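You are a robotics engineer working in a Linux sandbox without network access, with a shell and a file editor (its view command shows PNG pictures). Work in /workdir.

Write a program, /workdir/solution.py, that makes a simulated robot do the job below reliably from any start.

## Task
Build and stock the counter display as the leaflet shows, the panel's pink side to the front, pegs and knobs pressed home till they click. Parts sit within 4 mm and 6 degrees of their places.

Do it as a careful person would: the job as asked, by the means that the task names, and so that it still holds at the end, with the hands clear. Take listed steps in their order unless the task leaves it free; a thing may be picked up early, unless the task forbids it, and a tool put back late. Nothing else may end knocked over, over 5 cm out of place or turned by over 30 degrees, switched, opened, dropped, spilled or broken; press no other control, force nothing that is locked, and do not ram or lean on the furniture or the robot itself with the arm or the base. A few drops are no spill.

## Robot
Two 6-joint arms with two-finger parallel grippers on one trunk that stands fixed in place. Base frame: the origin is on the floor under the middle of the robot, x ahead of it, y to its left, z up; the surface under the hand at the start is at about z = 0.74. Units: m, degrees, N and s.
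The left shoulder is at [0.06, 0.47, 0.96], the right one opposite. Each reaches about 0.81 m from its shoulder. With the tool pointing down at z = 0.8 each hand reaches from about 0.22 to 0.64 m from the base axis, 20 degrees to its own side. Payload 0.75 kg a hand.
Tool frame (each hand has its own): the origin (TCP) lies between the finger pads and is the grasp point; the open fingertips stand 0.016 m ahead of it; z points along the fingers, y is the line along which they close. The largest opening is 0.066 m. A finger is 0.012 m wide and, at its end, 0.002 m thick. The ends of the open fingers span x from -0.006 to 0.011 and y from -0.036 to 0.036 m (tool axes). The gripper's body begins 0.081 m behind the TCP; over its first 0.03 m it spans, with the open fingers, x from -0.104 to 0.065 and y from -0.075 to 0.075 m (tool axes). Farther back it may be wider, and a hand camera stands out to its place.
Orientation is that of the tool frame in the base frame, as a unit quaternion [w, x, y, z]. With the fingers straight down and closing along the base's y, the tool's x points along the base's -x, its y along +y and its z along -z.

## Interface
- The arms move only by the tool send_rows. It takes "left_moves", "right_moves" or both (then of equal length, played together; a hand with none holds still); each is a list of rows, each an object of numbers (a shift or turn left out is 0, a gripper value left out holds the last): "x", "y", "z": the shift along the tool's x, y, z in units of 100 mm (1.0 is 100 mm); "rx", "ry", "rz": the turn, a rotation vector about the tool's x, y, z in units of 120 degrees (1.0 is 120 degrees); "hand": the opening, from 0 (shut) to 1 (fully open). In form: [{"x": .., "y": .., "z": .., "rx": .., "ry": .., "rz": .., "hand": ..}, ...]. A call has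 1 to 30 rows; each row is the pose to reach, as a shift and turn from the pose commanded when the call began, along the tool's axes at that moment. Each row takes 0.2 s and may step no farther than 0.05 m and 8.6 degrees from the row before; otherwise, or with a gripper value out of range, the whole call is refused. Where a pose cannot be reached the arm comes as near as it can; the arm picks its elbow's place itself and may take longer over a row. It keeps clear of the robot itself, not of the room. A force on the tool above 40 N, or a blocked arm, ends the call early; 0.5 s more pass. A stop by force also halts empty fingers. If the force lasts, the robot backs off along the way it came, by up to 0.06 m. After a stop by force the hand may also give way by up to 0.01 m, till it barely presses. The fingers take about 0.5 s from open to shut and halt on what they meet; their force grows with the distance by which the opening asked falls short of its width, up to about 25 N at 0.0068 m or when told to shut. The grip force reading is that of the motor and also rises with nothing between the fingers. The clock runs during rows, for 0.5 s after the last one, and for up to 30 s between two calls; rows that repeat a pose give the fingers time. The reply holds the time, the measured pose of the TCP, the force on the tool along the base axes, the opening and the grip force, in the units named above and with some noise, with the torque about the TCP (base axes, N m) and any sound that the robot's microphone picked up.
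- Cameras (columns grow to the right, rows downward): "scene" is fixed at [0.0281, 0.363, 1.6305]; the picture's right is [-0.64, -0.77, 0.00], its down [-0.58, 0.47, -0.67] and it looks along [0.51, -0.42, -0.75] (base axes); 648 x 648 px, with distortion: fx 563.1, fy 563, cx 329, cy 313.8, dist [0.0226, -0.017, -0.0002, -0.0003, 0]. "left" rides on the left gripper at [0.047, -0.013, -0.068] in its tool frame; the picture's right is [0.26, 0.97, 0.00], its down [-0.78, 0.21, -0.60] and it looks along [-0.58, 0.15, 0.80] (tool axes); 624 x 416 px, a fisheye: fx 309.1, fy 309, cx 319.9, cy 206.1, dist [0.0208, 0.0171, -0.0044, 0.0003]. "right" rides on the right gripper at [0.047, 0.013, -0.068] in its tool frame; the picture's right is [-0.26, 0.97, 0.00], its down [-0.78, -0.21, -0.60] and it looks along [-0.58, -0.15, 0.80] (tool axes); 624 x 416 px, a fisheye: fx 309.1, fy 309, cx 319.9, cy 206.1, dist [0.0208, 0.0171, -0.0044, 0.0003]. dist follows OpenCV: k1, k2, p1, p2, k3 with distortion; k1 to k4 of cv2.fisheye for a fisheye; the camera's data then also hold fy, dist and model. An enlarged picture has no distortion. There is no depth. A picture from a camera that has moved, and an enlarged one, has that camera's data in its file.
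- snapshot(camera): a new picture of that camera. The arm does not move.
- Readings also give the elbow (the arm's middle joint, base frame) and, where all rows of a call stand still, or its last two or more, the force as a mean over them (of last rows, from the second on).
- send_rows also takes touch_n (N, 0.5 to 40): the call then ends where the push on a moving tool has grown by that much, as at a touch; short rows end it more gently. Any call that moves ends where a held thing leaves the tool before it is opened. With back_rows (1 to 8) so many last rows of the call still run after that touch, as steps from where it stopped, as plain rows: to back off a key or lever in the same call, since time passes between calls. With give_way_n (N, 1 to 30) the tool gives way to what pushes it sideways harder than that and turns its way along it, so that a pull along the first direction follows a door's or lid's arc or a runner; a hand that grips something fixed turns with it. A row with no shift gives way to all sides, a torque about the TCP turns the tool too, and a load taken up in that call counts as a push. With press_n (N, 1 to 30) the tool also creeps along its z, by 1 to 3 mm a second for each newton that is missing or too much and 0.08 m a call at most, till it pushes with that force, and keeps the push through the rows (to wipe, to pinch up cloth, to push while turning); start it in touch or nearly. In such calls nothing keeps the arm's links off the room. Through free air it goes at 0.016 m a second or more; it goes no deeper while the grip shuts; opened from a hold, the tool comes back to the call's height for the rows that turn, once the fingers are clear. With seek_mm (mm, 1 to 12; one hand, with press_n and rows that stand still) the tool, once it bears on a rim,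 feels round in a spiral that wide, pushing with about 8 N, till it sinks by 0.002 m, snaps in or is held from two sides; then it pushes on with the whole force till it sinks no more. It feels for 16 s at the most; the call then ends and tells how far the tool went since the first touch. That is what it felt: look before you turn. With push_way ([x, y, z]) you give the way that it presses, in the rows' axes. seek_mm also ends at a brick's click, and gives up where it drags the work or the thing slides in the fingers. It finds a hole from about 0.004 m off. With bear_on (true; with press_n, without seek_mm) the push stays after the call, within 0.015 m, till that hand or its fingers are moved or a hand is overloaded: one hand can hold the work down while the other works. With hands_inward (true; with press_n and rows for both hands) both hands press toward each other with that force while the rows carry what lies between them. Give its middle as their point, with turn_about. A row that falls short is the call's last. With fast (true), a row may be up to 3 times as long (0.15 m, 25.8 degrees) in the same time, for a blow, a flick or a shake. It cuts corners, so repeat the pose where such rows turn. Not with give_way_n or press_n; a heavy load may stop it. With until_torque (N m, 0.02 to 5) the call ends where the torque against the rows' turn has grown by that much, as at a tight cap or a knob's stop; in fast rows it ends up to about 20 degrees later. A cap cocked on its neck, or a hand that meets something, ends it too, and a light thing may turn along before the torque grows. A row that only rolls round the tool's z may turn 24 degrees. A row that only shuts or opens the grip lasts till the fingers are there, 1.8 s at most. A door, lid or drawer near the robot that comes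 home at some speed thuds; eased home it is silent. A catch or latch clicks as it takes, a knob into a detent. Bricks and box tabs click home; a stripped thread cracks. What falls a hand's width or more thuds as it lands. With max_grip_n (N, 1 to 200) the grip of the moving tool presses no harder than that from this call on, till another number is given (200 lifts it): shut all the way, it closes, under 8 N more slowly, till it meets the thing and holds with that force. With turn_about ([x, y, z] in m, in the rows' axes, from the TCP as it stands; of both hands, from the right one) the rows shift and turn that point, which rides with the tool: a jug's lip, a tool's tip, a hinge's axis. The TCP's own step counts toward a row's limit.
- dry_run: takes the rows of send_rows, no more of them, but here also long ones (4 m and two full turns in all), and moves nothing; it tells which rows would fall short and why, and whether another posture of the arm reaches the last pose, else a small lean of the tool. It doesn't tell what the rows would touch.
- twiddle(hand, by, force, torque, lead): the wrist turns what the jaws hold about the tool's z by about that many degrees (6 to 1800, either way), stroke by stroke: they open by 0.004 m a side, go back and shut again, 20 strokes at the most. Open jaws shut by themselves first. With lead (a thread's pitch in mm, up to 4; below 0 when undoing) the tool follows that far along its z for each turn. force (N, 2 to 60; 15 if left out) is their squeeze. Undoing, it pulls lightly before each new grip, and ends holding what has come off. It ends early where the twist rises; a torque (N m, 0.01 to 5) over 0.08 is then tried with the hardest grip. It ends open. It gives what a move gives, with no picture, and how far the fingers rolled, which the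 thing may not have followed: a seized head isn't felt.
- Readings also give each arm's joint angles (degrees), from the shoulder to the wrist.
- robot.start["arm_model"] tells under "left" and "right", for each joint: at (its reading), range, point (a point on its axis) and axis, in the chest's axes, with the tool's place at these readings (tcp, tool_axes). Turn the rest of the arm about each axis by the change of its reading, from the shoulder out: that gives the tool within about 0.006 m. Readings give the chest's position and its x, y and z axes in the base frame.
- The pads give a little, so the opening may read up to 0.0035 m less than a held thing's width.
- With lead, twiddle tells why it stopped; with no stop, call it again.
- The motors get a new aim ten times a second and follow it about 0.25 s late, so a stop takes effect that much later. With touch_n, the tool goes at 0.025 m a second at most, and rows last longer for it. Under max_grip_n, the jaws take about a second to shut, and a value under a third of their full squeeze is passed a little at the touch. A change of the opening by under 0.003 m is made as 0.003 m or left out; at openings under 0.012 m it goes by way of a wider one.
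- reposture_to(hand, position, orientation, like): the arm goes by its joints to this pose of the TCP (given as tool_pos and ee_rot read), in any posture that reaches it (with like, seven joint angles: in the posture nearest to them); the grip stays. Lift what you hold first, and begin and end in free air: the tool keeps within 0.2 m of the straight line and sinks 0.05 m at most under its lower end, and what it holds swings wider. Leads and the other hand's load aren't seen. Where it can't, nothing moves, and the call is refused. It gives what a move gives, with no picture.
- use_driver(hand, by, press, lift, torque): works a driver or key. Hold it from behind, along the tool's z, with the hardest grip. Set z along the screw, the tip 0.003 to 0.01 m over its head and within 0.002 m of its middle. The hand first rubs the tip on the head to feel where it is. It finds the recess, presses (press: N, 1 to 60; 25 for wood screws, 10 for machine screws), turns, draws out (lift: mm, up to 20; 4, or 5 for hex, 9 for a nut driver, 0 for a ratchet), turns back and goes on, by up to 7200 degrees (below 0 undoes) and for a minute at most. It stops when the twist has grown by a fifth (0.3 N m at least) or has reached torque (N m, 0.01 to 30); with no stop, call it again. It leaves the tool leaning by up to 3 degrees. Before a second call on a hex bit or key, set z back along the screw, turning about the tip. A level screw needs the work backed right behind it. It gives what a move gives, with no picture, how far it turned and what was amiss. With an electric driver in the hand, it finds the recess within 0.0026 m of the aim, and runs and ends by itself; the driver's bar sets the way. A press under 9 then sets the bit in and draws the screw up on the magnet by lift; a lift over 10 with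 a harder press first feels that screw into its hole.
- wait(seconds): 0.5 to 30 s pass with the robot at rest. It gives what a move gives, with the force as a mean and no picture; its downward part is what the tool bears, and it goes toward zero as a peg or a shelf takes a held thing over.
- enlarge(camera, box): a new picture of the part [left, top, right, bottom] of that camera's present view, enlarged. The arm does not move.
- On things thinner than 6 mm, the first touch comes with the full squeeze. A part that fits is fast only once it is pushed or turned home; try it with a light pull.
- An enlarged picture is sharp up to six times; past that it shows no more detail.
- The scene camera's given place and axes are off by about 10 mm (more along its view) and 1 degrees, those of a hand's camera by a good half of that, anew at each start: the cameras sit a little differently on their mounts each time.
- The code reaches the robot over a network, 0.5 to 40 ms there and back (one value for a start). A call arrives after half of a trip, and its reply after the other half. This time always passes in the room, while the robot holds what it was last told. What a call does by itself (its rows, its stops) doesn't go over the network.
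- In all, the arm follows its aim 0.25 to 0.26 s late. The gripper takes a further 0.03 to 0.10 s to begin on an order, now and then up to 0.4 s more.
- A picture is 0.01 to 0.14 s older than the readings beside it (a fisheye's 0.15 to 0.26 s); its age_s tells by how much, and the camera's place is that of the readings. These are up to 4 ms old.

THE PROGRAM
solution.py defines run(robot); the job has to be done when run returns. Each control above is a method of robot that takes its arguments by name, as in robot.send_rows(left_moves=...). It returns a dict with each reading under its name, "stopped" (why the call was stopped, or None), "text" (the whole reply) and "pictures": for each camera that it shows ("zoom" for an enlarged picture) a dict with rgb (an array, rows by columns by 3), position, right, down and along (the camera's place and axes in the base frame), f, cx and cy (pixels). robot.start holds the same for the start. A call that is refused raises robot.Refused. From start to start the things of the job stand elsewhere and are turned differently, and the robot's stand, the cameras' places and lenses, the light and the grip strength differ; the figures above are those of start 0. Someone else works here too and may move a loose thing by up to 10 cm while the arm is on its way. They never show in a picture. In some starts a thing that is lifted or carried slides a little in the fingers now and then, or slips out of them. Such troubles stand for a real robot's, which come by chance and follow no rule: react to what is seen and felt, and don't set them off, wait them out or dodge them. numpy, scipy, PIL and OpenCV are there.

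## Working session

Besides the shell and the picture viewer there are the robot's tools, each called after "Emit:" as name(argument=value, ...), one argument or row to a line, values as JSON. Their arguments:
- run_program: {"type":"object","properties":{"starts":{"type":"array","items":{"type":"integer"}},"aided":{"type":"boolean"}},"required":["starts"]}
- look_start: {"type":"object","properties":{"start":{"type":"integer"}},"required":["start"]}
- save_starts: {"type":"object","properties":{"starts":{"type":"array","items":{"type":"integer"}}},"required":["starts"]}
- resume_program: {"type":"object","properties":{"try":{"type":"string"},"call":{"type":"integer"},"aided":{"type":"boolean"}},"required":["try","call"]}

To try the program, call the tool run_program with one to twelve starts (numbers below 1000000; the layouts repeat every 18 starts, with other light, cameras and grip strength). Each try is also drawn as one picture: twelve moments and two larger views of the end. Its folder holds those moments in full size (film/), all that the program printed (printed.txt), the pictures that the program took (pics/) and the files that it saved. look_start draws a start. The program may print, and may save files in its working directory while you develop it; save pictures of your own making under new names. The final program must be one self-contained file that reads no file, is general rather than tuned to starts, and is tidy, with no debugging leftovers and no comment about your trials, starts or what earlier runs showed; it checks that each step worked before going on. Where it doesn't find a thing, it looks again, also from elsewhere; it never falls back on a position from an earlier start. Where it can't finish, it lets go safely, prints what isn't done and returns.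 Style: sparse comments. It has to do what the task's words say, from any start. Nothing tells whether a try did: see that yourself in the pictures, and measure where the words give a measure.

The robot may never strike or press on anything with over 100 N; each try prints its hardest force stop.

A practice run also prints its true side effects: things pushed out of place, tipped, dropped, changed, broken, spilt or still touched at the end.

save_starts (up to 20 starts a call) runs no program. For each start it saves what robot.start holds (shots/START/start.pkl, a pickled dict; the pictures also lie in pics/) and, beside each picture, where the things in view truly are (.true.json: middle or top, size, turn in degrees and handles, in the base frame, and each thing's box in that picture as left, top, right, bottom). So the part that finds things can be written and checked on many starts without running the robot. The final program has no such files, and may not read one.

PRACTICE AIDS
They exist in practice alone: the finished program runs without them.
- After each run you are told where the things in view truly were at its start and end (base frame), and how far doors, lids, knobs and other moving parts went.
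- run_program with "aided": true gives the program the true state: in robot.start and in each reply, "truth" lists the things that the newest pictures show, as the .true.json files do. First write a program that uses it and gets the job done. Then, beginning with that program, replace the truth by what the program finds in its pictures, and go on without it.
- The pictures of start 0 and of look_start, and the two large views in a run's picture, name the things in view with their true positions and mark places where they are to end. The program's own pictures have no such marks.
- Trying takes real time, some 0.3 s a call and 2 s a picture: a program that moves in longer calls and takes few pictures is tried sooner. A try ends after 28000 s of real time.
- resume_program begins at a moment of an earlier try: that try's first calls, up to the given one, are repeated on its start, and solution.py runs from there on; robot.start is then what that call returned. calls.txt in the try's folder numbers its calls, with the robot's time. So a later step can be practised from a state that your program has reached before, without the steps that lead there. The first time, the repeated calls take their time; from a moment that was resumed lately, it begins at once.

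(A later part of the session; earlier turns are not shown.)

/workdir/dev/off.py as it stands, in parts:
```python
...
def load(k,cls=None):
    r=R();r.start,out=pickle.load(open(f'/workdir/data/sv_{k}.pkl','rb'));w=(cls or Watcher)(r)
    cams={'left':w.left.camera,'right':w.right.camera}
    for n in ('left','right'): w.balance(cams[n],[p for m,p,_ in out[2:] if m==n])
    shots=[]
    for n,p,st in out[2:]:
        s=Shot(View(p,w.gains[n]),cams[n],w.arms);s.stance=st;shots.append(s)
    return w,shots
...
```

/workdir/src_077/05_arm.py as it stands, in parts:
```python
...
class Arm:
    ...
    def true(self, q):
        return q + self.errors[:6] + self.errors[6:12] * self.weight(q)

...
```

View /workdir/v/a.png

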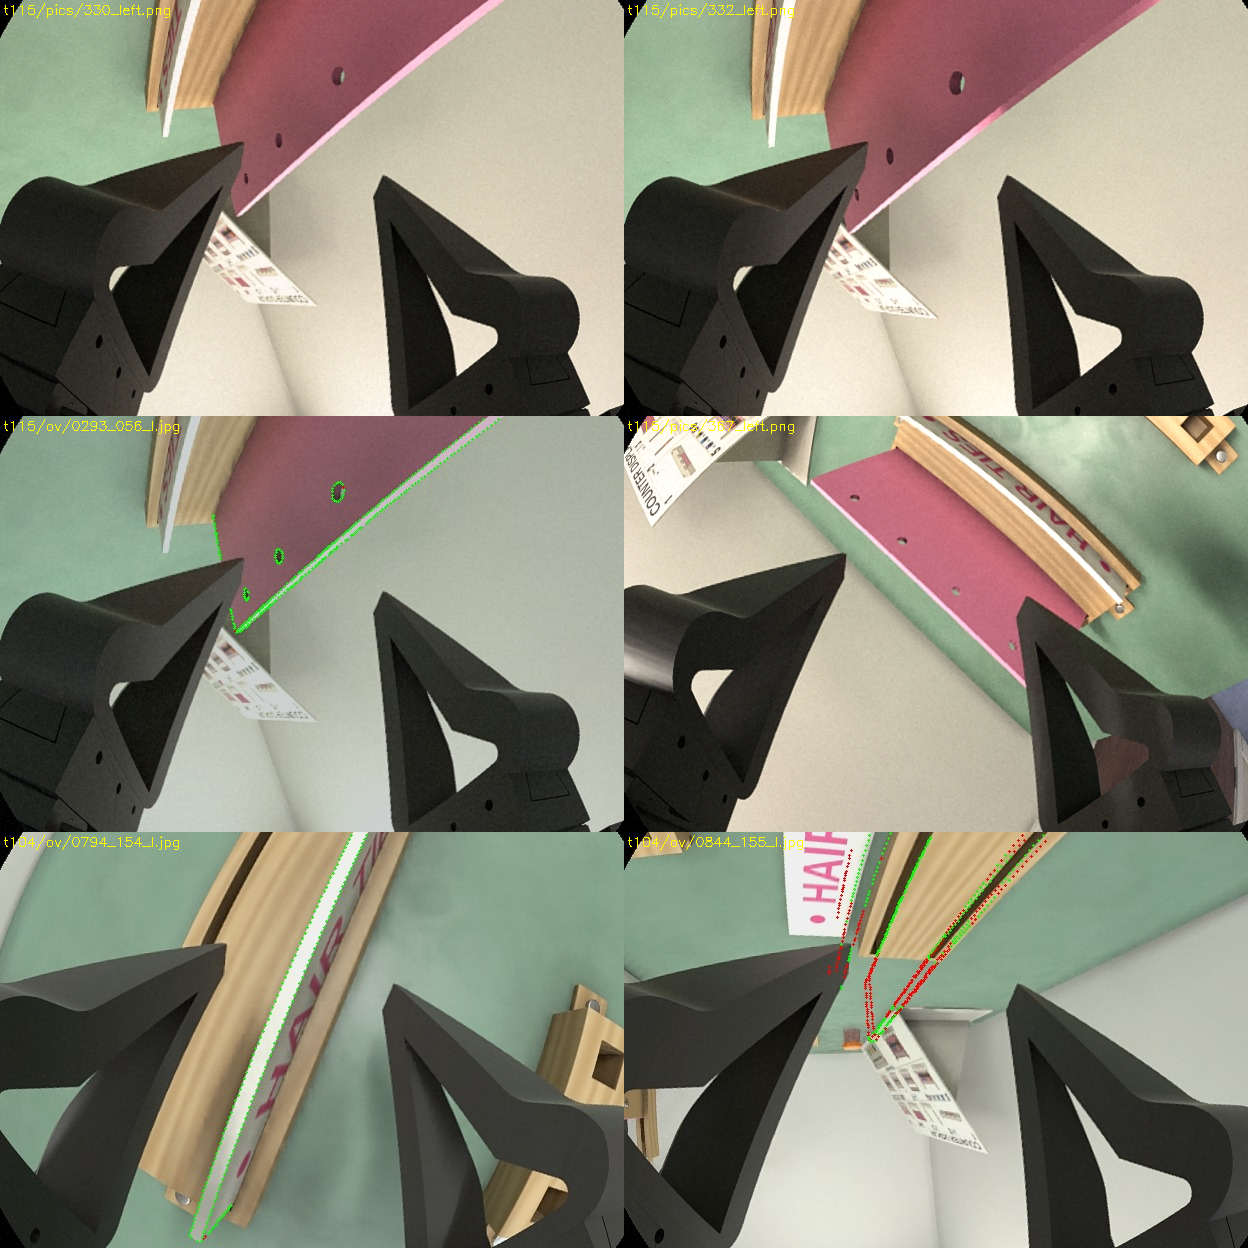

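```bash
cd /workdir; cat dev/harness.py; python3 -c "
import json,glob
f=glob.glob('/workdir/shots/*/pics/*scene*.true.json')[0];d=json.load(open(f));print(str(d)[:1500])"
```

```text
from lib import *
import lib,os,traceback
from log import Logged
def fmt(v,k=1): return '['+' '.join('%.*f'%(k,x) for x in np.ravel(v))+']'
def twist(t): return fmt(t[:3]/MM)+fmt(t[3:]/DEG)
lib.fmt=fmt;lib.twist=twist
def dev(cls):
    class Dev(cls):
        quiet=False
        def identify(s,*a,**k):
            s.quiet=True
            try: return cls.identify(s,*a,**k)
            finally: s.quiet=False
        def survey(s):
            s.kept=[]
            try: return cls.survey(s)
            finally:
                if not os.path.exists('sv.pkl'): pickle.dump((s.robot.start,[None,None]+s.kept),open('sv.pkl','wb'))
                s.kept=None
        def picture(s,camera,*a):
            p=cls.picture(s,camera,*a)
            if getattr(s,'kept',None) is not None and len(s.kept)<10: s.kept.append((camera.name,p,Shot(None,None,s.arms).stance))
            return p
        def find_all(s,shots):
            cls.find_all(s,shots)
            if any(b.lost for b in s.things): s.robot.note('missing:',[b.name for b in s.things if b.lost])
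        def send(s,arm,commands,hand=None,**o):
            import inspect
            q0,c0=arm.joints,arm.refine(arm.joints,arm.command);r=cls.send(s,arm,commands,hand,**o)
            with open('moves.pkl','ab') as f: pickle.dump((s.robot.n+s.robot.before,arm.side,[x.function for x in inspect.stack(0)[1:4]],q0,c0,np.array(commands),arm.joints,arm.weight(arm.joints),r,arm.load and arm.load.name,arm.drift,arm.stick),f)
            return r
        def study(s,shot,body,least=.5):
            if s.quiet: return cls.study(s,shot,body,least)
            before=inv(shot.camera.pose)@body.pose;got=[];old=lib.match
            def spy(*a):
                r=old(*a);got.append(r);return r
            lib.match=spy
            try: r=cls.study(s,shot,body,least)
            finally: lib.match=old
            n=s.robot.n+s.robot.before;os.makedirs('ov',exist_ok=True)
            if not hasattr(shot,'im'): shot.im=(np.clip(shot.view.rgb,0,1)[...,::-1]**.8*255).astype(np.uint8).copy();shot.name='ov/%04d_%03d_%s.jpg'%(n,len(os.listdir('ov')),shot.camera.name[0])
            if got and got[0]:
                sg=got[0][5];k=shot.view.focal[0]/sg.view.focal[0]
                for u,g in zip((sg.pixels+.5)*k-.5,sg.good):
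                    cv2.circle(shot.im,(int(round(u[0])),int(round(u[1]))),1,(0,255,0) if g>.4 else (0,0,255),-1)
                s.robot.note('   see',shot.name[3:-4],body.name,'%.2f %d'%r,twist(got[0][4]))
            else: s.robot.note('   see',shot.name[3:-4],body.name,'out of sight')
            cv2.imwrite(shot.name,shot.im,[cv2.IMWRITE_JPEG_QUALITY,92]);return r
    return Dev
def checkpoint(job,name):
    r=job.robot;job.robot=None;c=job.__class__;job.__class__=Finder
    for k,v in job.lenses.items():
        v.rgb=v.hsv=v.likeness=v.colour=None
    with open(name+'.pkl','wb') as f: pickle.dump((job,r.n+r.before),f)
    job.robot=r;job.__class__=c;r.note('CHECKPOINT',name,r.n+r.before)
def reshape(job):
    fresh={'base':base_shape,'panel':panel_shape,'header':header_shape,'post':post_shape,'peg':peg_shape,'knob':knob_shape if job.knobs[0].parent else ball_shape}
    for b in job.things:
        kind=b.name.split()[-1]
        ball=b.shape.roughness>.0007
        b.shape=(BALL if ball else knob_shape()) if kind=='knob' else fresh[kind]() if kind in fresh else (card_shape if kind=='card' else tub_shape)(b.name.split()[0]);b.beads=b.shape.beads()
    for b in job.things+job.fixtures: b.kind=b.name.split()[-1]
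    job.base_brought=job.base_brought or job.base_placed(1.3)
    for b in job.things:
        if not hasattr(b,'origin'): b.origin,b.lost=b.pose,False
    for a in job.arms:
        a.palm=palm_beads(a.sign)
        for k,v in (('stick',np.zeros(6)),('way_out',None),('opening',.04),('held_width',a.width)):
            if not hasattr(a,k): setattr(a,k,v)
    for b in job.fixtures: b.shape.shiny=False
    for b,n in zip(job.fixtures,('sheet rack','post rack','card rack','peg rack','knob rack')):
        if b.name=='rack': b.name=n
        if b.name=='peg rack': b.shape=rack_shape(84,13,12)
    if job.panel.parent is None and job.panel.position[0]>.7 and abs(job.panel.pose[0,2]+.03)>.03:
        h=job.header.pose;job.panel.put(standing(*apply(h,(0,.053,0))[:2],h[2,3]-.05,bearing(h[:3,0]))@turn(2*DEG*X)@pose(.132*Z),level(1,.3,.5,.5),job.header);job.panel.attach(None)
    if hasattr(job,'prepare'): job.prepare()
def begin(robot,cls,resume=None):
    robot=Logged(robot);lib.print=robot.note;cls=dev(cls)
    if resume is None: return cls(robot)
    job,n=pickle.load(open('/workdir/runs/'+resume+'.pkl','rb'));job.__class__=cls;job.robot=robot;robot.before=n;robot.n=0
    reshape(job);return job
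def where(job,bodies=None):
    print(' '.join('%s%s'%(b.name[:5],np.round(b.position,3).tolist()) for b in bodies or job.things).replace(', ',','))
def gather(job,arm,target,dirs,radii,bodies,out,near=.11,far=.2):
    for d in dirs:
        d=unit(d)
        try: job.travel(arm,job.vantage(arm,[target],lambda ways:8*ways@d,near,far,skip=bodies),hand=OPENING)
        except Trouble as e: print(e);continue
        for r in radii:
            p=job.picture(arm.camera,None if r is None else target,r)
            out.append((p,job.gains[arm.side],[inv(arm.camera.pose)@b.pose for b in bodies],arm.camera.pose))
    return out

def which(robot,names):
    """the checkpoint whose joints are those of this start"""
    def far(n):
        job=pickle.load(open('/workdir/runs/'+n+'.pkl','rb'))[0]
        return sum(abs(np.delete(robot.start[a.side+'_joint angles'],2)*DEG*a.mirror-a.joints).sum() for a in job.arms)
    return min(names,key=far)
def steps(job,todo):
    for name,f,*a in todo:
        name=name.replace(' ','');job.robot.note('STEP',name,'t=%s'%job.robot.last.get('t'),time.strftime('%H:%M:%S'))
        try: job.persist(f,*a)
        except Exception:
            job.robot.note(traceback.format_exc());print('FAILED',name,traceback.format_exc().splitlines()[-1]);return False
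        checkpoint(job,name)
    return True
def remaining(job,after):
    todo=job.steps();return todo[[t[0].replace(' ','') for t in todo].index(after.split('/')[-1])+1:]
def peeking(w):
    def tr(name):
        p=w.robot.snapshot(camera='scene');return str([[v for k,v in t.items() if k in('centre','yaw','tilt','foot_top_z')] for t in p.get('truth',[]) if name in t['name']])
    w.__class__.peek=lambda s,name:tr(name)
{'time_s': 0.0, 'things': [{'name': 'display base', 'centre': [0.566, -0.106, 0.757], 'size': [0.33, 0.15, 0.034], 'yaw': -87.0, 'tilt': 0, 'foot_top_z': [0.74, 0.774], 'box': [281, 280, 427, 452]}, {'name': 'grooved post', 'centre': [0.555, 0.28, 0.854], 'size': [0.024, 0.022, 0.221], 'yaw': -180.0, 'tilt': 0, 'foot_top_z': [0.744, 0.965], 'box': [226, 421, 264, 553]}, {'name': 'grooved post', 'centre': [0.555, 0.21, 0.854], 'size': [0.024, 0.022, 0.221], 'yaw': -180.0, 'tilt': 0, 'foot_top_z': [0.744, 0.965], 'box': [255, 378, 288, 518]}, {'name': 'pink peg panel', 'centre': [0.746, 0.2, 0.81], 'size': [0.273, 0.132, 0.005], 'yaw': -90.0, 'tilt': 92, 'foot_top_z': [0.744, 0.876], 'box': [57, 332, 187, 552]}, {'name': 'header sign', 'centre': [0.695, 0.2, 0.769], 'size': [0.273, 0.005, 0.05], 'yaw': -90.0, 'tilt': 0, 'foot_top_z': [0.744, 0.794], 'box': [108, 389, 223, 565]}, {'name': 'red hair tie card', 'centre': [0.625, -0.442, 0.784], 'size': [0.056, 0.01, 0.082], 'yaw': -90.0, 'tilt': 0, 'foot_top_z': [0.743, 0.825], 'box': [375, 198, 389, 247]}, {'name': 'yellow hair tie card', 'centre': [0.565, -0.358, 0.784], 'size': [0.056, 0.01, 0.082], 'yaw': -90.0, 'tilt': 0, 'foot_top_z': [0.743, 0.825], 'box': [394, 227, 409, 278]}, {'name': 'blue hair tie card', 'centre': [0.625, -0.358, 0.784], 'size': [0.056, 0.01, 0.082], 'yaw': -90.0, 'tilt': 0, 'foot_top_z':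 [0.743, 0.825], 'box': [360, 221, 375, 272]}, {'name': 'purple hair tie card', 'centre': [0.565, -0.442, 0.784], 's
```

```bash
cd /workdir; ls; wc -l src/*.py; cat src/12_build.py
```

```text
__pycache__
data
dev
final.py
final_new.py
l
lg
mont.py
pics
py
runs
shots
solution.py
solution_dev.py
src
src_066
src_067
src_068
src_070
src_071
src_072
src_073
src_076
src_077
st
start0
tab.py
v
   295 src/01_math.py
   121 src/02_parts.py
   219 src/03_vision.py
    95 src/04_belief.py
   161 src/05_arm.py
   287 src/06_motion.py
   223 src/07_looking.py
   310 src/08_finding.py
   188 src/09_handling.py
   268 src/10_base.py
   355 src/11_mating.py
   411 src/12_build.py
  2933 total

# ---------------------------------------------------------------- building the display

SLOT_DEPTH, SLOT_SWING = 0.014, 0.8 * DEG / MM
TRIES = 8


def post_grasps():
    """Grasps from either side of a post, and a bonus for low ones across the plain faces."""
    height, tilt = grid(np.arange(-150, -9, 20), np.arange(-70, 71, 10) * DEG).T
    grasps, bonus = [], []
    for closing, along, lead, toll in ((Y, X, 3, 0), (X, Y, 7, 0.3)):
        ways = np.outer(np.sin(tilt), along) - np.outer(np.cos(tilt), Z)
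        points = 3.85 * X + np.outer(height, Z) + np.outer(lead * np.sign(tilt), along)
        grasps.append(pinches(points * MM, closing, ways))
        bonus.append(np.tile(-4 * MM * height - toll, 2))
    return np.concatenate(grasps), np.concatenate(bonus)


def sheet_grasps(places, depth, most):
    """Pinches on a sheet's top edge. Where the sheet is too far away, the fingers lean across it and it swings
    in line with them as it leaves its rack. Gives the grasps before and after that, and their bonus."""
    u, tilt, swing = grid(places, np.arange(-44, 45, 4) * DEG, np.arange(0, most + 1, 1.5) * DEG).T
    ways = np.outer(np.sin(tilt), X) - np.outer(np.cos(tilt), Z)
    tips = (np.outer(u, X) - depth * Z) * MM
    held = pinches(tips, Y, ways)
    wedge = 5 * np.cos(swing) + (depth / np.cos(tilt) + 5 * abs(np.tan(tilt))) * np.sin(swing)
    closings = np.outer(np.cos(swing), Y) - np.sin(swing)[:, None] * ways
    taken = pinches(tips + (wedge[:, None] / 2 * closings - 2.5 * Y) * MM, closings,
                    np.cos(swing)[:, None] * ways + np.outer(np.sin(swing), Y))
    return taken, held, np.tile(-15 * swing - tilt ** 2 - 0.02 * abs(u), 2)


def peg_grasps(lean):
    """Fingers across the middle of the rod, where they fit between the rails of its rack."""
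    tilt, roll = grid(np.arange(-10, 31, 5) * DEG, np.arange(-16, 17, 8) * DEG).T
    ways = np.outer(np.sin(tilt), Z) - np.outer(np.cos(tilt), Y)
    grasps = pinches((np.outer(3.0 * np.tan(tilt), Z) - (0, 3.0, 23.4)) * MM, X, ways)
    return pose(rotation=spin(2, np.tile(roll, 2))) @ grasps, np.tile(-3 * (tilt - lean) ** 2 - 4 * roll ** 2, 2)


def brace_poses(u):
    """Shut fingertips against the panel's back near a hole, and a bonus for those nearest to it."""
    aside, lean, back, roll = grid((-48, -36, -24, -14, 0, 14, 24), np.arange(30, 81, 10) * DEG,
                                   np.arange(12, 50, 6) * DEG, np.arange(0, 360, 22.5) * DEG).T
    ways = np.cos(back)[:, None] * (np.outer(np.sin(lean), X) - np.outer(np.cos(lean), Z)) - np.outer(np.sin(back), Y)
    tips = np.outer(u + aside, X) + 2.5 * Y - np.outer(HOLE_DROP + 13 * (aside == 0), Z)
    poses = frame(tips * MM, ways, Y) @ pose(rotation=spin(2, roll)) @ pose(-TIP)
    fingers = np.vstack([FINGER, FINGER * [1, -1, 1, 1]])
    pierced = panel_shape().box((u - 5, u + 5), (0, 5.5), (-HOLE_DROP - 5, 5 - HOLE_DROP))
    sunk = fingers[:, 3] - pierced.distance(apply(poses, fingers[:, :3]))
    at_tip = sunk[:, fingers[:, 2] > 0.01].max(1)
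    fair = sunk.max(1) < at_tip + 0.0003
    return shifted(poses, np.outer(at_tip, Y))[fair], -0.012 * abs(aside[fair])


def card_grasps():
    """Pinches on a card's faces, beside its hole."""
    side, tilt = grid((-1, 1), np.arange(-10, 56, 5) * DEG).T
    ways = -np.outer(side * np.sin(tilt), X) - np.outer(np.cos(tilt), Z)
    return pinches((np.outer(side, 16 * X) + 3 * Z) * MM, Y, ways), np.tile(-tilt ** 2, 2)


def round_hold(part):
    """The grasps by which a tub or a knob can be put in its place, the opening for them, and its thickness."""
    return (round_grasps(-18, 0, 50), *TUB[:2]) if part.kind == "tub" else (round_grasps(-1.5, 4, 100), *KNOB[:2])


def from_height(height, toward=np.zeros(3)):
    """Rates the directions to a camera by their rise, and by how they agree with another one."""
    return lambda ways: ways @ toward - 6 * (ways[:, 2] - height) ** 2


class Builder(Fitter):
    """The steps of the leaflet."""

    def take_stock(self):
        self.survey()
        self.tell_ends(self.pegs, (0, 0, -23), Y, PEG_DOUBT)
        self.tell_ends(self.posts, (TENON_X, 0, 0), Z, POST_DOUBT)
        for parts in (self.posts, self.pegs, self.knobs):
            parts.sort(key=lambda part: -part.position[1])
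        for part in self.things:
            part.origin = part.pose

    def fit_of(self, part):
        """Where and how a part goes into the display."""
        if part in self.posts:
            side = (-1, 1)[self.posts.index(part)]
            seat = pose((side * (SOCKET_U + TENON_X), SOCKET_V, POST_HEIGHT), spin(2, np.pi * (side > 0)))
            return Fit(part, [self.base], seat, -Z, TENON_LENGTH, 3.5, (TENON_X, 0, -POST_HEIGHT - TENON_LENGTH))
        if part in self.pegs:
            seat = frame((HOLES[self.pegs.index(part)], -2.5, -HOLE_DROP), Y, Z)
            return Fit(part, [self.panel], seat, Y, STUB, -2.5, (0, 0, STUB),
                       rolls=range(-60, 61, 15), sway=0.004, capture=0.0012)
        if part in self.cards:
            hosts = [self.panel, self.pegs[self.cards.index(part)]]
            return Hook(part, hosts, pose(-CARD_OUT * Y), Y, PEG_LENGTH - CARD_OUT, 9, (0, 0, 0), sway=0.002)
        if part in self.knobs:
            return Fit(part, [self.posts[self.knobs.index(part)]], pose(KNOB_FLAT * Z), -Z, DOWEL, 1.5,
                       (0, 0, -KNOB_FLAT), rolls=range(0, 360, 20), sway=0.001, capture=0.0032)
        if part in self.tubs:
            seat = pose((WELLS[self.tubs.index(part)], WELL_V, TUB_HEIGHT - WELL_DEPTH))
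            return Fit(part, [self.base], seat, -Z, WELL_DEPTH, 4, (0, 0, -TUB_HEIGHT), rolls=range(0, 360, 20))
        bottom, height = (0, PANEL_HEIGHT) if part is self.panel else (PANEL_HEIGHT, HEADER_HEIGHT)
        return Grooves(part, [*self.posts, self.base], pose((0, 0, bottom + height - POST_HEIGHT)), -Z,
                       POST_HEIGHT - bottom, 4.5, (-136, 0, -height), (136, 0, -height), spare=0.012, capture=0.007)

    def haunts(self, part):
        home = self.fit_of(part).home
        return super().haunts(part) + [home] * bool(norm(home[:2, 3] - part.position[:2]) < 0.08)

    def handy(self, part):
        """Whether a tub or a knob will be easy to take to its place when the display stands."""
        before, (grasps, opening, _) = self.belief.save(), round_hold(part)
        try:
            for other in (*self.posts, self.panel, *self.pegs, *self.cards, self.header):
                other.put(self.fit_of(other).home, variances(0, 0), self.base)
            with hidden([body for body in self.loose_parts() if body is not part]):
                self.choose(part, grasps, steepness(part, grasps), opening, 0.045 * Z, *self.fit_of(part).span(0.03),
                            least=-1.5 - part.pose[2, 2])
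            return True
        except NoHold:
            return False
        finally:
            self.belief.restore(before)

    def make_ready(self):
        """Moves the tubs and knobs that would be hard to get at later."""
        for part in self.loose_parts():
            for moves in range(4):
                self.orient(part)
                if moves and part.pose[2, 2] > 0.9 or self.handy(part):
                    break
                with contextlib.suppress(NoHold):
                    self.set_aside(part)

    def stand_post(self, post):
        fit = self.fit_of(post)
        arm = self.fetch(fit, *post_grasps(), 0.038, 0.023, 0.07, 0.054, level(2, 0.7, 0.5, 0.5))
        fit.spare = 0.012
        self.present(arm, fit, 0.05, from_height(0.5))
        self.enter(arm, fit, 0.8 * MM)
        self.drive(arm, fit, (1, 4, 8))
        self.leave(arm, fit)

    def draw_out(self, arm, foot, most):
        """Pulls a sheet up and along its slot. As the slot lets it lean further, the wrist draws its top back, so
        that it is nearly in line with the fingers when it comes free. The outstretched elbow stays as it is."""
        start, name = arm.tool.pose, arm.load.name
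        swings = pose(TIP) @ pose(rotation=spin(0, np.arange(-30, 30, 0.1) * DEG)) @ pose(-TIP)
        along = -0.9 * (start[:3, 2] @ foot[:3, 0]) * foot[:3, 0]
        upright, height, lean = start, 0.0, 0.0
        for _ in range(40):
            rise = (apply(arm.tool.pose, TIP) - apply(upright, TIP))[2]
            if rise > (3.4 if arm.width < 0.0055 else 5) * SLOT_DEPTH:
                return
            height = min(height + (0.002 if rise < 1.3 * SLOT_DEPTH else 0.007), rise + 0.028)
            lean = np.clip(SLOT_SWING * (rise - 0.004), lean, most)
            upright = foot @ turn(lean * X) @ inv(foot) @ start
            q = arm.solve(shifted(upright @ swings, rise * Z + min(rise + 0.002, 1.6 * SLOT_DEPTH) * along))[0]
            q = q[abs(q[:, 2] - arm.joints[2]).argmin()]
            way = np.sign(q - arm.joints) * (abs(q - arm.joints) > HARDLY)
            q[2], way[1:3] = arm.joints[2], (-1, -0.55)
            pull = 1.0 + 450 * (height - rise)
            self.send(arm, [arm.rest(q) + way * arm.play(q) + arm.give(q, pull * Z)])
            print("  > pull", round(pull, 1), round(lean / DEG, 1), fmt((apply(arm.tool.pose, TIP) - apply(start, TIP)) / MM), arm.width, fmt(arm.wrench[:3], 0))
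            self.check_hold(arm)
        self.line(arm, start, 0.006)
        self.release(arm)
        raise Trouble(f"the {name} did not come up")

    def take_sheet(self, sheet, fit):
        """Tips a sheet towards the robot if it leans away, pinches it and draws it out of its rack."""
        taken, held, bonus = sheet_grasps((-20, -10, 0, 10, 20), 11.5, 45)
        top, opening = pose(-fit.points[0, 2] * Z), 0.05
        rest, most = (3 * DEG, 11 * DEG) if sheet is self.panel else (1 * DEG, 0)
        for _ in range(3):
            foot = standing(*apply(sheet.pose, -top[:3, 3]), bearing(sheet.pose[:3, 0]))
            lean = min(offset(foot, sheet.pose)[3] + 0.008 / top[2, 3], rest)
            near, goal = (foot @ turn(angle * X) @ top for angle in (lean, rest))
            arm, grasp, k = self.choose_with_room(sheet, inv(sheet.pose) @ near @ taken, bonus, opening,
                                                  0.03 * Z - 0.2 * top[2, 3] * foot[:3, 1], *fit.span(0.04), held)
            self.approach(arm, sheet, grasp, opening, level(2, 0.5, 0.3, 0.5), None, 1.3 * MM)
            self.clasp(arm, sheet, grasp, 0.005, 0.025)
            if norm((goal - near)[:3, 3]) < 0.004:
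                break
            self.line(arm, shifted(arm.tool.pose, (goal - near)[:3, 3]), 0.006)
            self.release(arm)
            sheet.put(goal, variances((2, 1, 1), (3, 0.2, 0.5)), about=foot)
            if self.sight(arm.camera, sheet) < 0.5:
                raise Lost(sheet)
        else:
            raise Trouble(f"the {sheet.name} leans away")
        self.draw_out(arm, foot, most)
        sheet.local = inv(held[k])
        self.shake(arm, 2, 3)
        self.report(fit, "taken")

    def slide_sheet(self, sheet):
        fit = self.fit_of(sheet)
        if not (self.holder(sheet) or fit.engaged()):
            self.take_sheet(sheet, fit)
        _, grasps, bonus = sheet_grasps((-20, 0, 20), 11.5, 0)
        arm = self.fetch(fit, grasps, bonus, 0.02, 0.005, 0.05, 0.026, variances(1, 0.5))
        fit.spare *= 2.5
        self.present(arm, fit, 0.026, from_height(0.35, -self.base.pose[:3, 1]), 0.2, 0.3)
        self.enter(arm, fit, 1.0 * MM)
        self.drive(arm, fit, (1, 3, 6), 2 * MM)
        self.leave(arm, fit, 0.02)

    def right_panel(self):
        """Notes that the panel, left alone, stands upright again."""
        foot = self.base.pose @ pose(SOCKET_V * MM * Y)
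        self.panel.put(foot @ pose(PANEL_HEIGHT * MM * Z), variances((1, 0.4, 0.2), (0.5, 0.1, 0.2)),
                       self.base, foot)

    def best_brace(self, arm, poses, bonus):
        """Of the poses behind the panel, the one that suits an arm best, and its score."""
        tools = self.panel.pose @ poses
        hover = shifted(backed(tools, STAND_OFF), 0.008 * self.panel.pose[:3, 1])
        palms = self.panel.shape.distance(apply(poses, arm.palm[:, :3])) - arm.palm[:, 3]
        score = self.fitness(arm, np.stack([hover, tools], 1), 0, [self.panel, self.other(arm).load],
                             np.where(palms.min(1) > 0.012, bonus, -np.inf), 300, False)
        return poses[score.argmax()], score.max()

    def brace(self, arm, poses, bonus):
        """Sets the shut fingertips against the back of the panel."""
        grasp, score = self.best_brace(arm, poses, bonus)
        if np.isinf(score):
            raise NoWay("no way to hold against the peg")
        print("GRASP brace", fmt(apply(grasp, TIP) / MM), fmt(grasp[:3, 2], 2), round(score, 2))
        self.travel(arm, backed(self.panel.pose @ shifted(grasp, 0.008 * Y), STAND_OFF), hand=0)
        for distance in (STAND_OFF, 0.018):
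            self.line(arm, backed(self.panel.pose @ shifted(grasp, 0.008 * Y), distance))
            self.sight(arm.camera, self.panel)
        self.line(arm, self.panel.pose @ shifted(grasp, 0.006 * Y), 0.008)
        self.ease(arm, self.panel.pose @ shifted(grasp, 0.003 * Y))
        self.ease(arm, self.panel.pose @ grasp, 0.002, -2 * self.panel.pose[:3, 1], 0)
        print("  > braced", twist(offset(self.panel.pose @ grasp @ pose(TIP), arm.tool.pose @ pose(TIP))), fmt(arm.joints / DEG, 0))

    def plant_peg(self, peg):
        fit, u = self.fit_of(peg), HOLES[self.pegs.index(peg)]
        grasps = peg_grasps((22 if u == HOLES[-1] else 10) * DEG)
        arm = self.fetch(fit, *grasps, 0.024, 0.010, 0.03, 0.02, variances((1.5, 0.7, 2.5), (0.7, 2, 0)), 0.04,
                         np.outer((1.2, -1.2, 2.4, -2.4), MM * Z))
        other, braces, now, scores = self.other(arm), brace_poses(u), arm.joints, []
        for arm.joints in arm.solve(fit.span(0)[0] @ inv(peg.local))[0]:
            scores.append(self.best_brace(other, *braces)[1])
        arm.joints = now
        self.present(arm, fit, 0.02, from_height(0.25, self.base.pose[:3, :3] @ (-2, -2, 0)), bonus=np.array(scores))
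        self.enter(arm, fit, 0.6 * MM)
        self.brace(other, *braces)
        leads = [fit.frame()[:3, :3] @ (1.4 * MM * way) for way in (0 * X, X, -X, Z, -Z)]
        while not self.press(arm, fit, 22, other) and leads:
            self.peck(arm, fit, leads.pop(0), 0.5 * MM, fit.sway)
        self.line(other, backed(shifted(other.tool.pose, 0.008 * fit.forward), STAND_OFF))
        self.right_panel()
        if not fit.clicked:
            raise Trouble("the peg does not click")
        self.leave(arm, fit, eyes=[arm, other])

    def hang_card(self, card):
        fit = self.fit_of(card)
        arm = self.fetch(fit, *card_grasps(), 0.017, 0.002, 0.035, 0.02, level(1.5, 2, 2, 0.5), 0.05)
        self.present(arm, fit, 0.02, from_height(0.25, self.base.pose[:3, :3] @ (-1.5, -2.5, 0)))
        self.enter(arm, fit, 0.9 * MM)
        for _ in range(5):
            self.ease(arm, fit.tool(-fit.depth))
            self.disturb(arm, fit, 0.4, 0.7)
            self.compare(arm, fit, 0.05)
            if abs(fit.short()) < 1.0 * MM:
                break
        fit.seat[2, 3] -= CARD_SAG * MM
        self.ease(arm, fit.tool(-fit.depth))
        self.right_panel()
        self.leave(arm, fit, 0.012)

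    def fetch_round(self, fit):
        """Takes a tub or a knob up, first turning it over if no grasp suits both it and its place."""
        part, (grasps, opening, thickness) = fit.part, round_hold(fit.part)
        for _ in range(4):
            self.orient(part)
            with contextlib.suppress(NoHold):
                bonus = steepness(part, grasps)
                return self.fetch(fit, grasps, bonus, opening, thickness, 0.045, 0.03, variances(2, 0), 0.04)
            self.set_aside(part)
        raise Trouble(f"the {part.name} can't be brought the right way up")

    def cap_post(self, knob):
        fit = self.fit_of(knob)
        arm = self.fetch_round(fit)
        self.present(arm, fit, 0.02, from_height(0.1), 0.12, 0.24)
        self.enter(arm, fit, 0.8 * MM)
        self.press(arm, fit, 30)
        if not fit.clicked:
            raise Trouble("the knob does not click")
        self.leave(arm, fit)

    def place_tub(self, tub):
        fit = self.fit_of(tub)
        arm = self.fetch_round(fit)
        self.present(arm, fit, 0.02, from_height(0.5, -self.base.pose[:3, 1]), 0.14, 0.28)
        self.enter(arm, fit, 0.9 * MM)
        self.drive(arm, fit, (1, 3), 3 * MM)
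        self.leave(arm, fit)

    def mount(self, method, part):
        """Does a part's step, unless the part slipped away at it and has been found at its place."""
        fit = self.fit_of(part)
        if fit.seated() and not self.holder(part) and part not in self.pegs + self.knobs:
            fit.note(fit.home)
        else:
            method(part)

    def steps(self):
        """Each step's name and method. A part is named by its list and number, since the first step sorts them."""
        def on(method, parts, k=0):
            return lambda: self.mount(method, parts[k])

        return [("finding the parts", self.take_stock), ("placing the base", self.bring_base),
                ("making ready", self.make_ready),
                ("right post", on(self.stand_post, self.posts, 1)), ("left post", on(self.stand_post, self.posts)),
                ("panel", on(self.slide_sheet, [self.panel])),
                *((f"peg {k + 1}", on(self.plant_peg, self.pegs, k)) for k in range(4)),
                *((card.name, on(self.hang_card, [card])) for card in self.cards),
                ("header", on(self.slide_sheet, [self.header])),
                ("left knob", on(self.cap_post, self.knobs)), ("right knob", on(self.cap_post, self.knobs, 1)),
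                *((tub.name, on(self.place_tub, [tub])) for tub in self.tubs),
                ("last look", self.inspect), ("drawing back", self.withdraw)]

    def inspect(self):
        """Looks the finished display over from the front, and tells of any part that isn't at its place."""
        middle, shares = apply(self.base.pose, (0, 0.02, 0.09)), {}
        for arm in self.arms:
            self.park(self.other(arm))
            side = unit(self.base.pose[:3, :3] @ (-0.5 * arm.sign, -1, 0.9))
            self.travel(arm, self.vantage(arm, middle, lambda ways: 6 * ways @ side, 0.24, 0.34), hand=OPENING)
            for shot in (self.shoot(arm.camera), self.shoot(arm.camera, middle + 0.07 * arm.sign * Y, 0.11)):
                for part in (self.base, *self.mounted()):
                    if found := self.study(shot, part, 0.4):
                        shares[part] = max(shares.get(part, 0), found[0])
        print("  > last", [round(share, 2) for share in shares.values()])
        for part, share in shares.items():
            if share < 0.4:
                print(f"the {part.name} is not seen at its place")

    def withdraw(self):
        for arm in self.arms:
            self.park(arm)

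    def recover(self, regrasp):
        """Draws the load out of any fit, finds what is lost, and brings the base back if it has been moved."""
        for arm in self.arms:
            with contextlib.suppress(Lost):
                self.check_hold(arm)
            if arm.load and arm.way_out is not None:
                self.line(arm, arm.way_out, 0.006)
            arm.way_out = None
            if regrasp and arm.load and arm.load.kind in ("peg", "knob", "tub"):
                self.lay_down(arm)
        for body in self.things:
            if body.lost and body.origin is not None:
                self.search(body)
        if self.base_brought and not self.base_placed(1.3):
            self.withdraw()
            with contextlib.suppress(NoHold):
                self.bring_base()

    def persist(self, step):
        """Does a step, and sets things right and tries again where it goes wrong."""
        self.daring = 0
        for attempt in range(TRIES):
            try:
                if attempt:
                    self.recover(attempt % 3 == 0)
                return step()
            except (Trouble, self.robot.Refused) as trouble:
                print(trouble)
                self.daring = min(self.daring + isinstance(trouble, NoWay), 4)
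                if isinstance(trouble, NoHold) and attempt % 3 == 1:
                    trouble.body.lost = True
        raise Trouble(f"given up after {TRIES} tries")

    def let_go(self):
        """Puts down what the hands hold, and draws them back."""
        self.daring = 2
        for arm in self.arms:
            with contextlib.suppress(Trouble, self.robot.Refused):
                if arm.load and arm.way_out is not None:
                    self.line(arm, arm.way_out, 0.006)
                if arm.load:
                    self.lay_down(arm)
        for arm in self.arms:
            with contextlib.suppress(Trouble, self.robot.Refused):
                if arm.load:
                    self.release(arm)
                self.park(arm)


def run(robot):
    builder = Builder(robot)
    steps = builder.steps()
    for done, (_, step) in enumerate(steps):
        try:
            builder.persist(step)
        except Trouble as trouble:
            builder.let_go()
            print(f"Stopped ({trouble}). Not done:", ", ".join(name for name, _ in steps[done:]))
            return
    print("All steps of the leaflet are done.")
```

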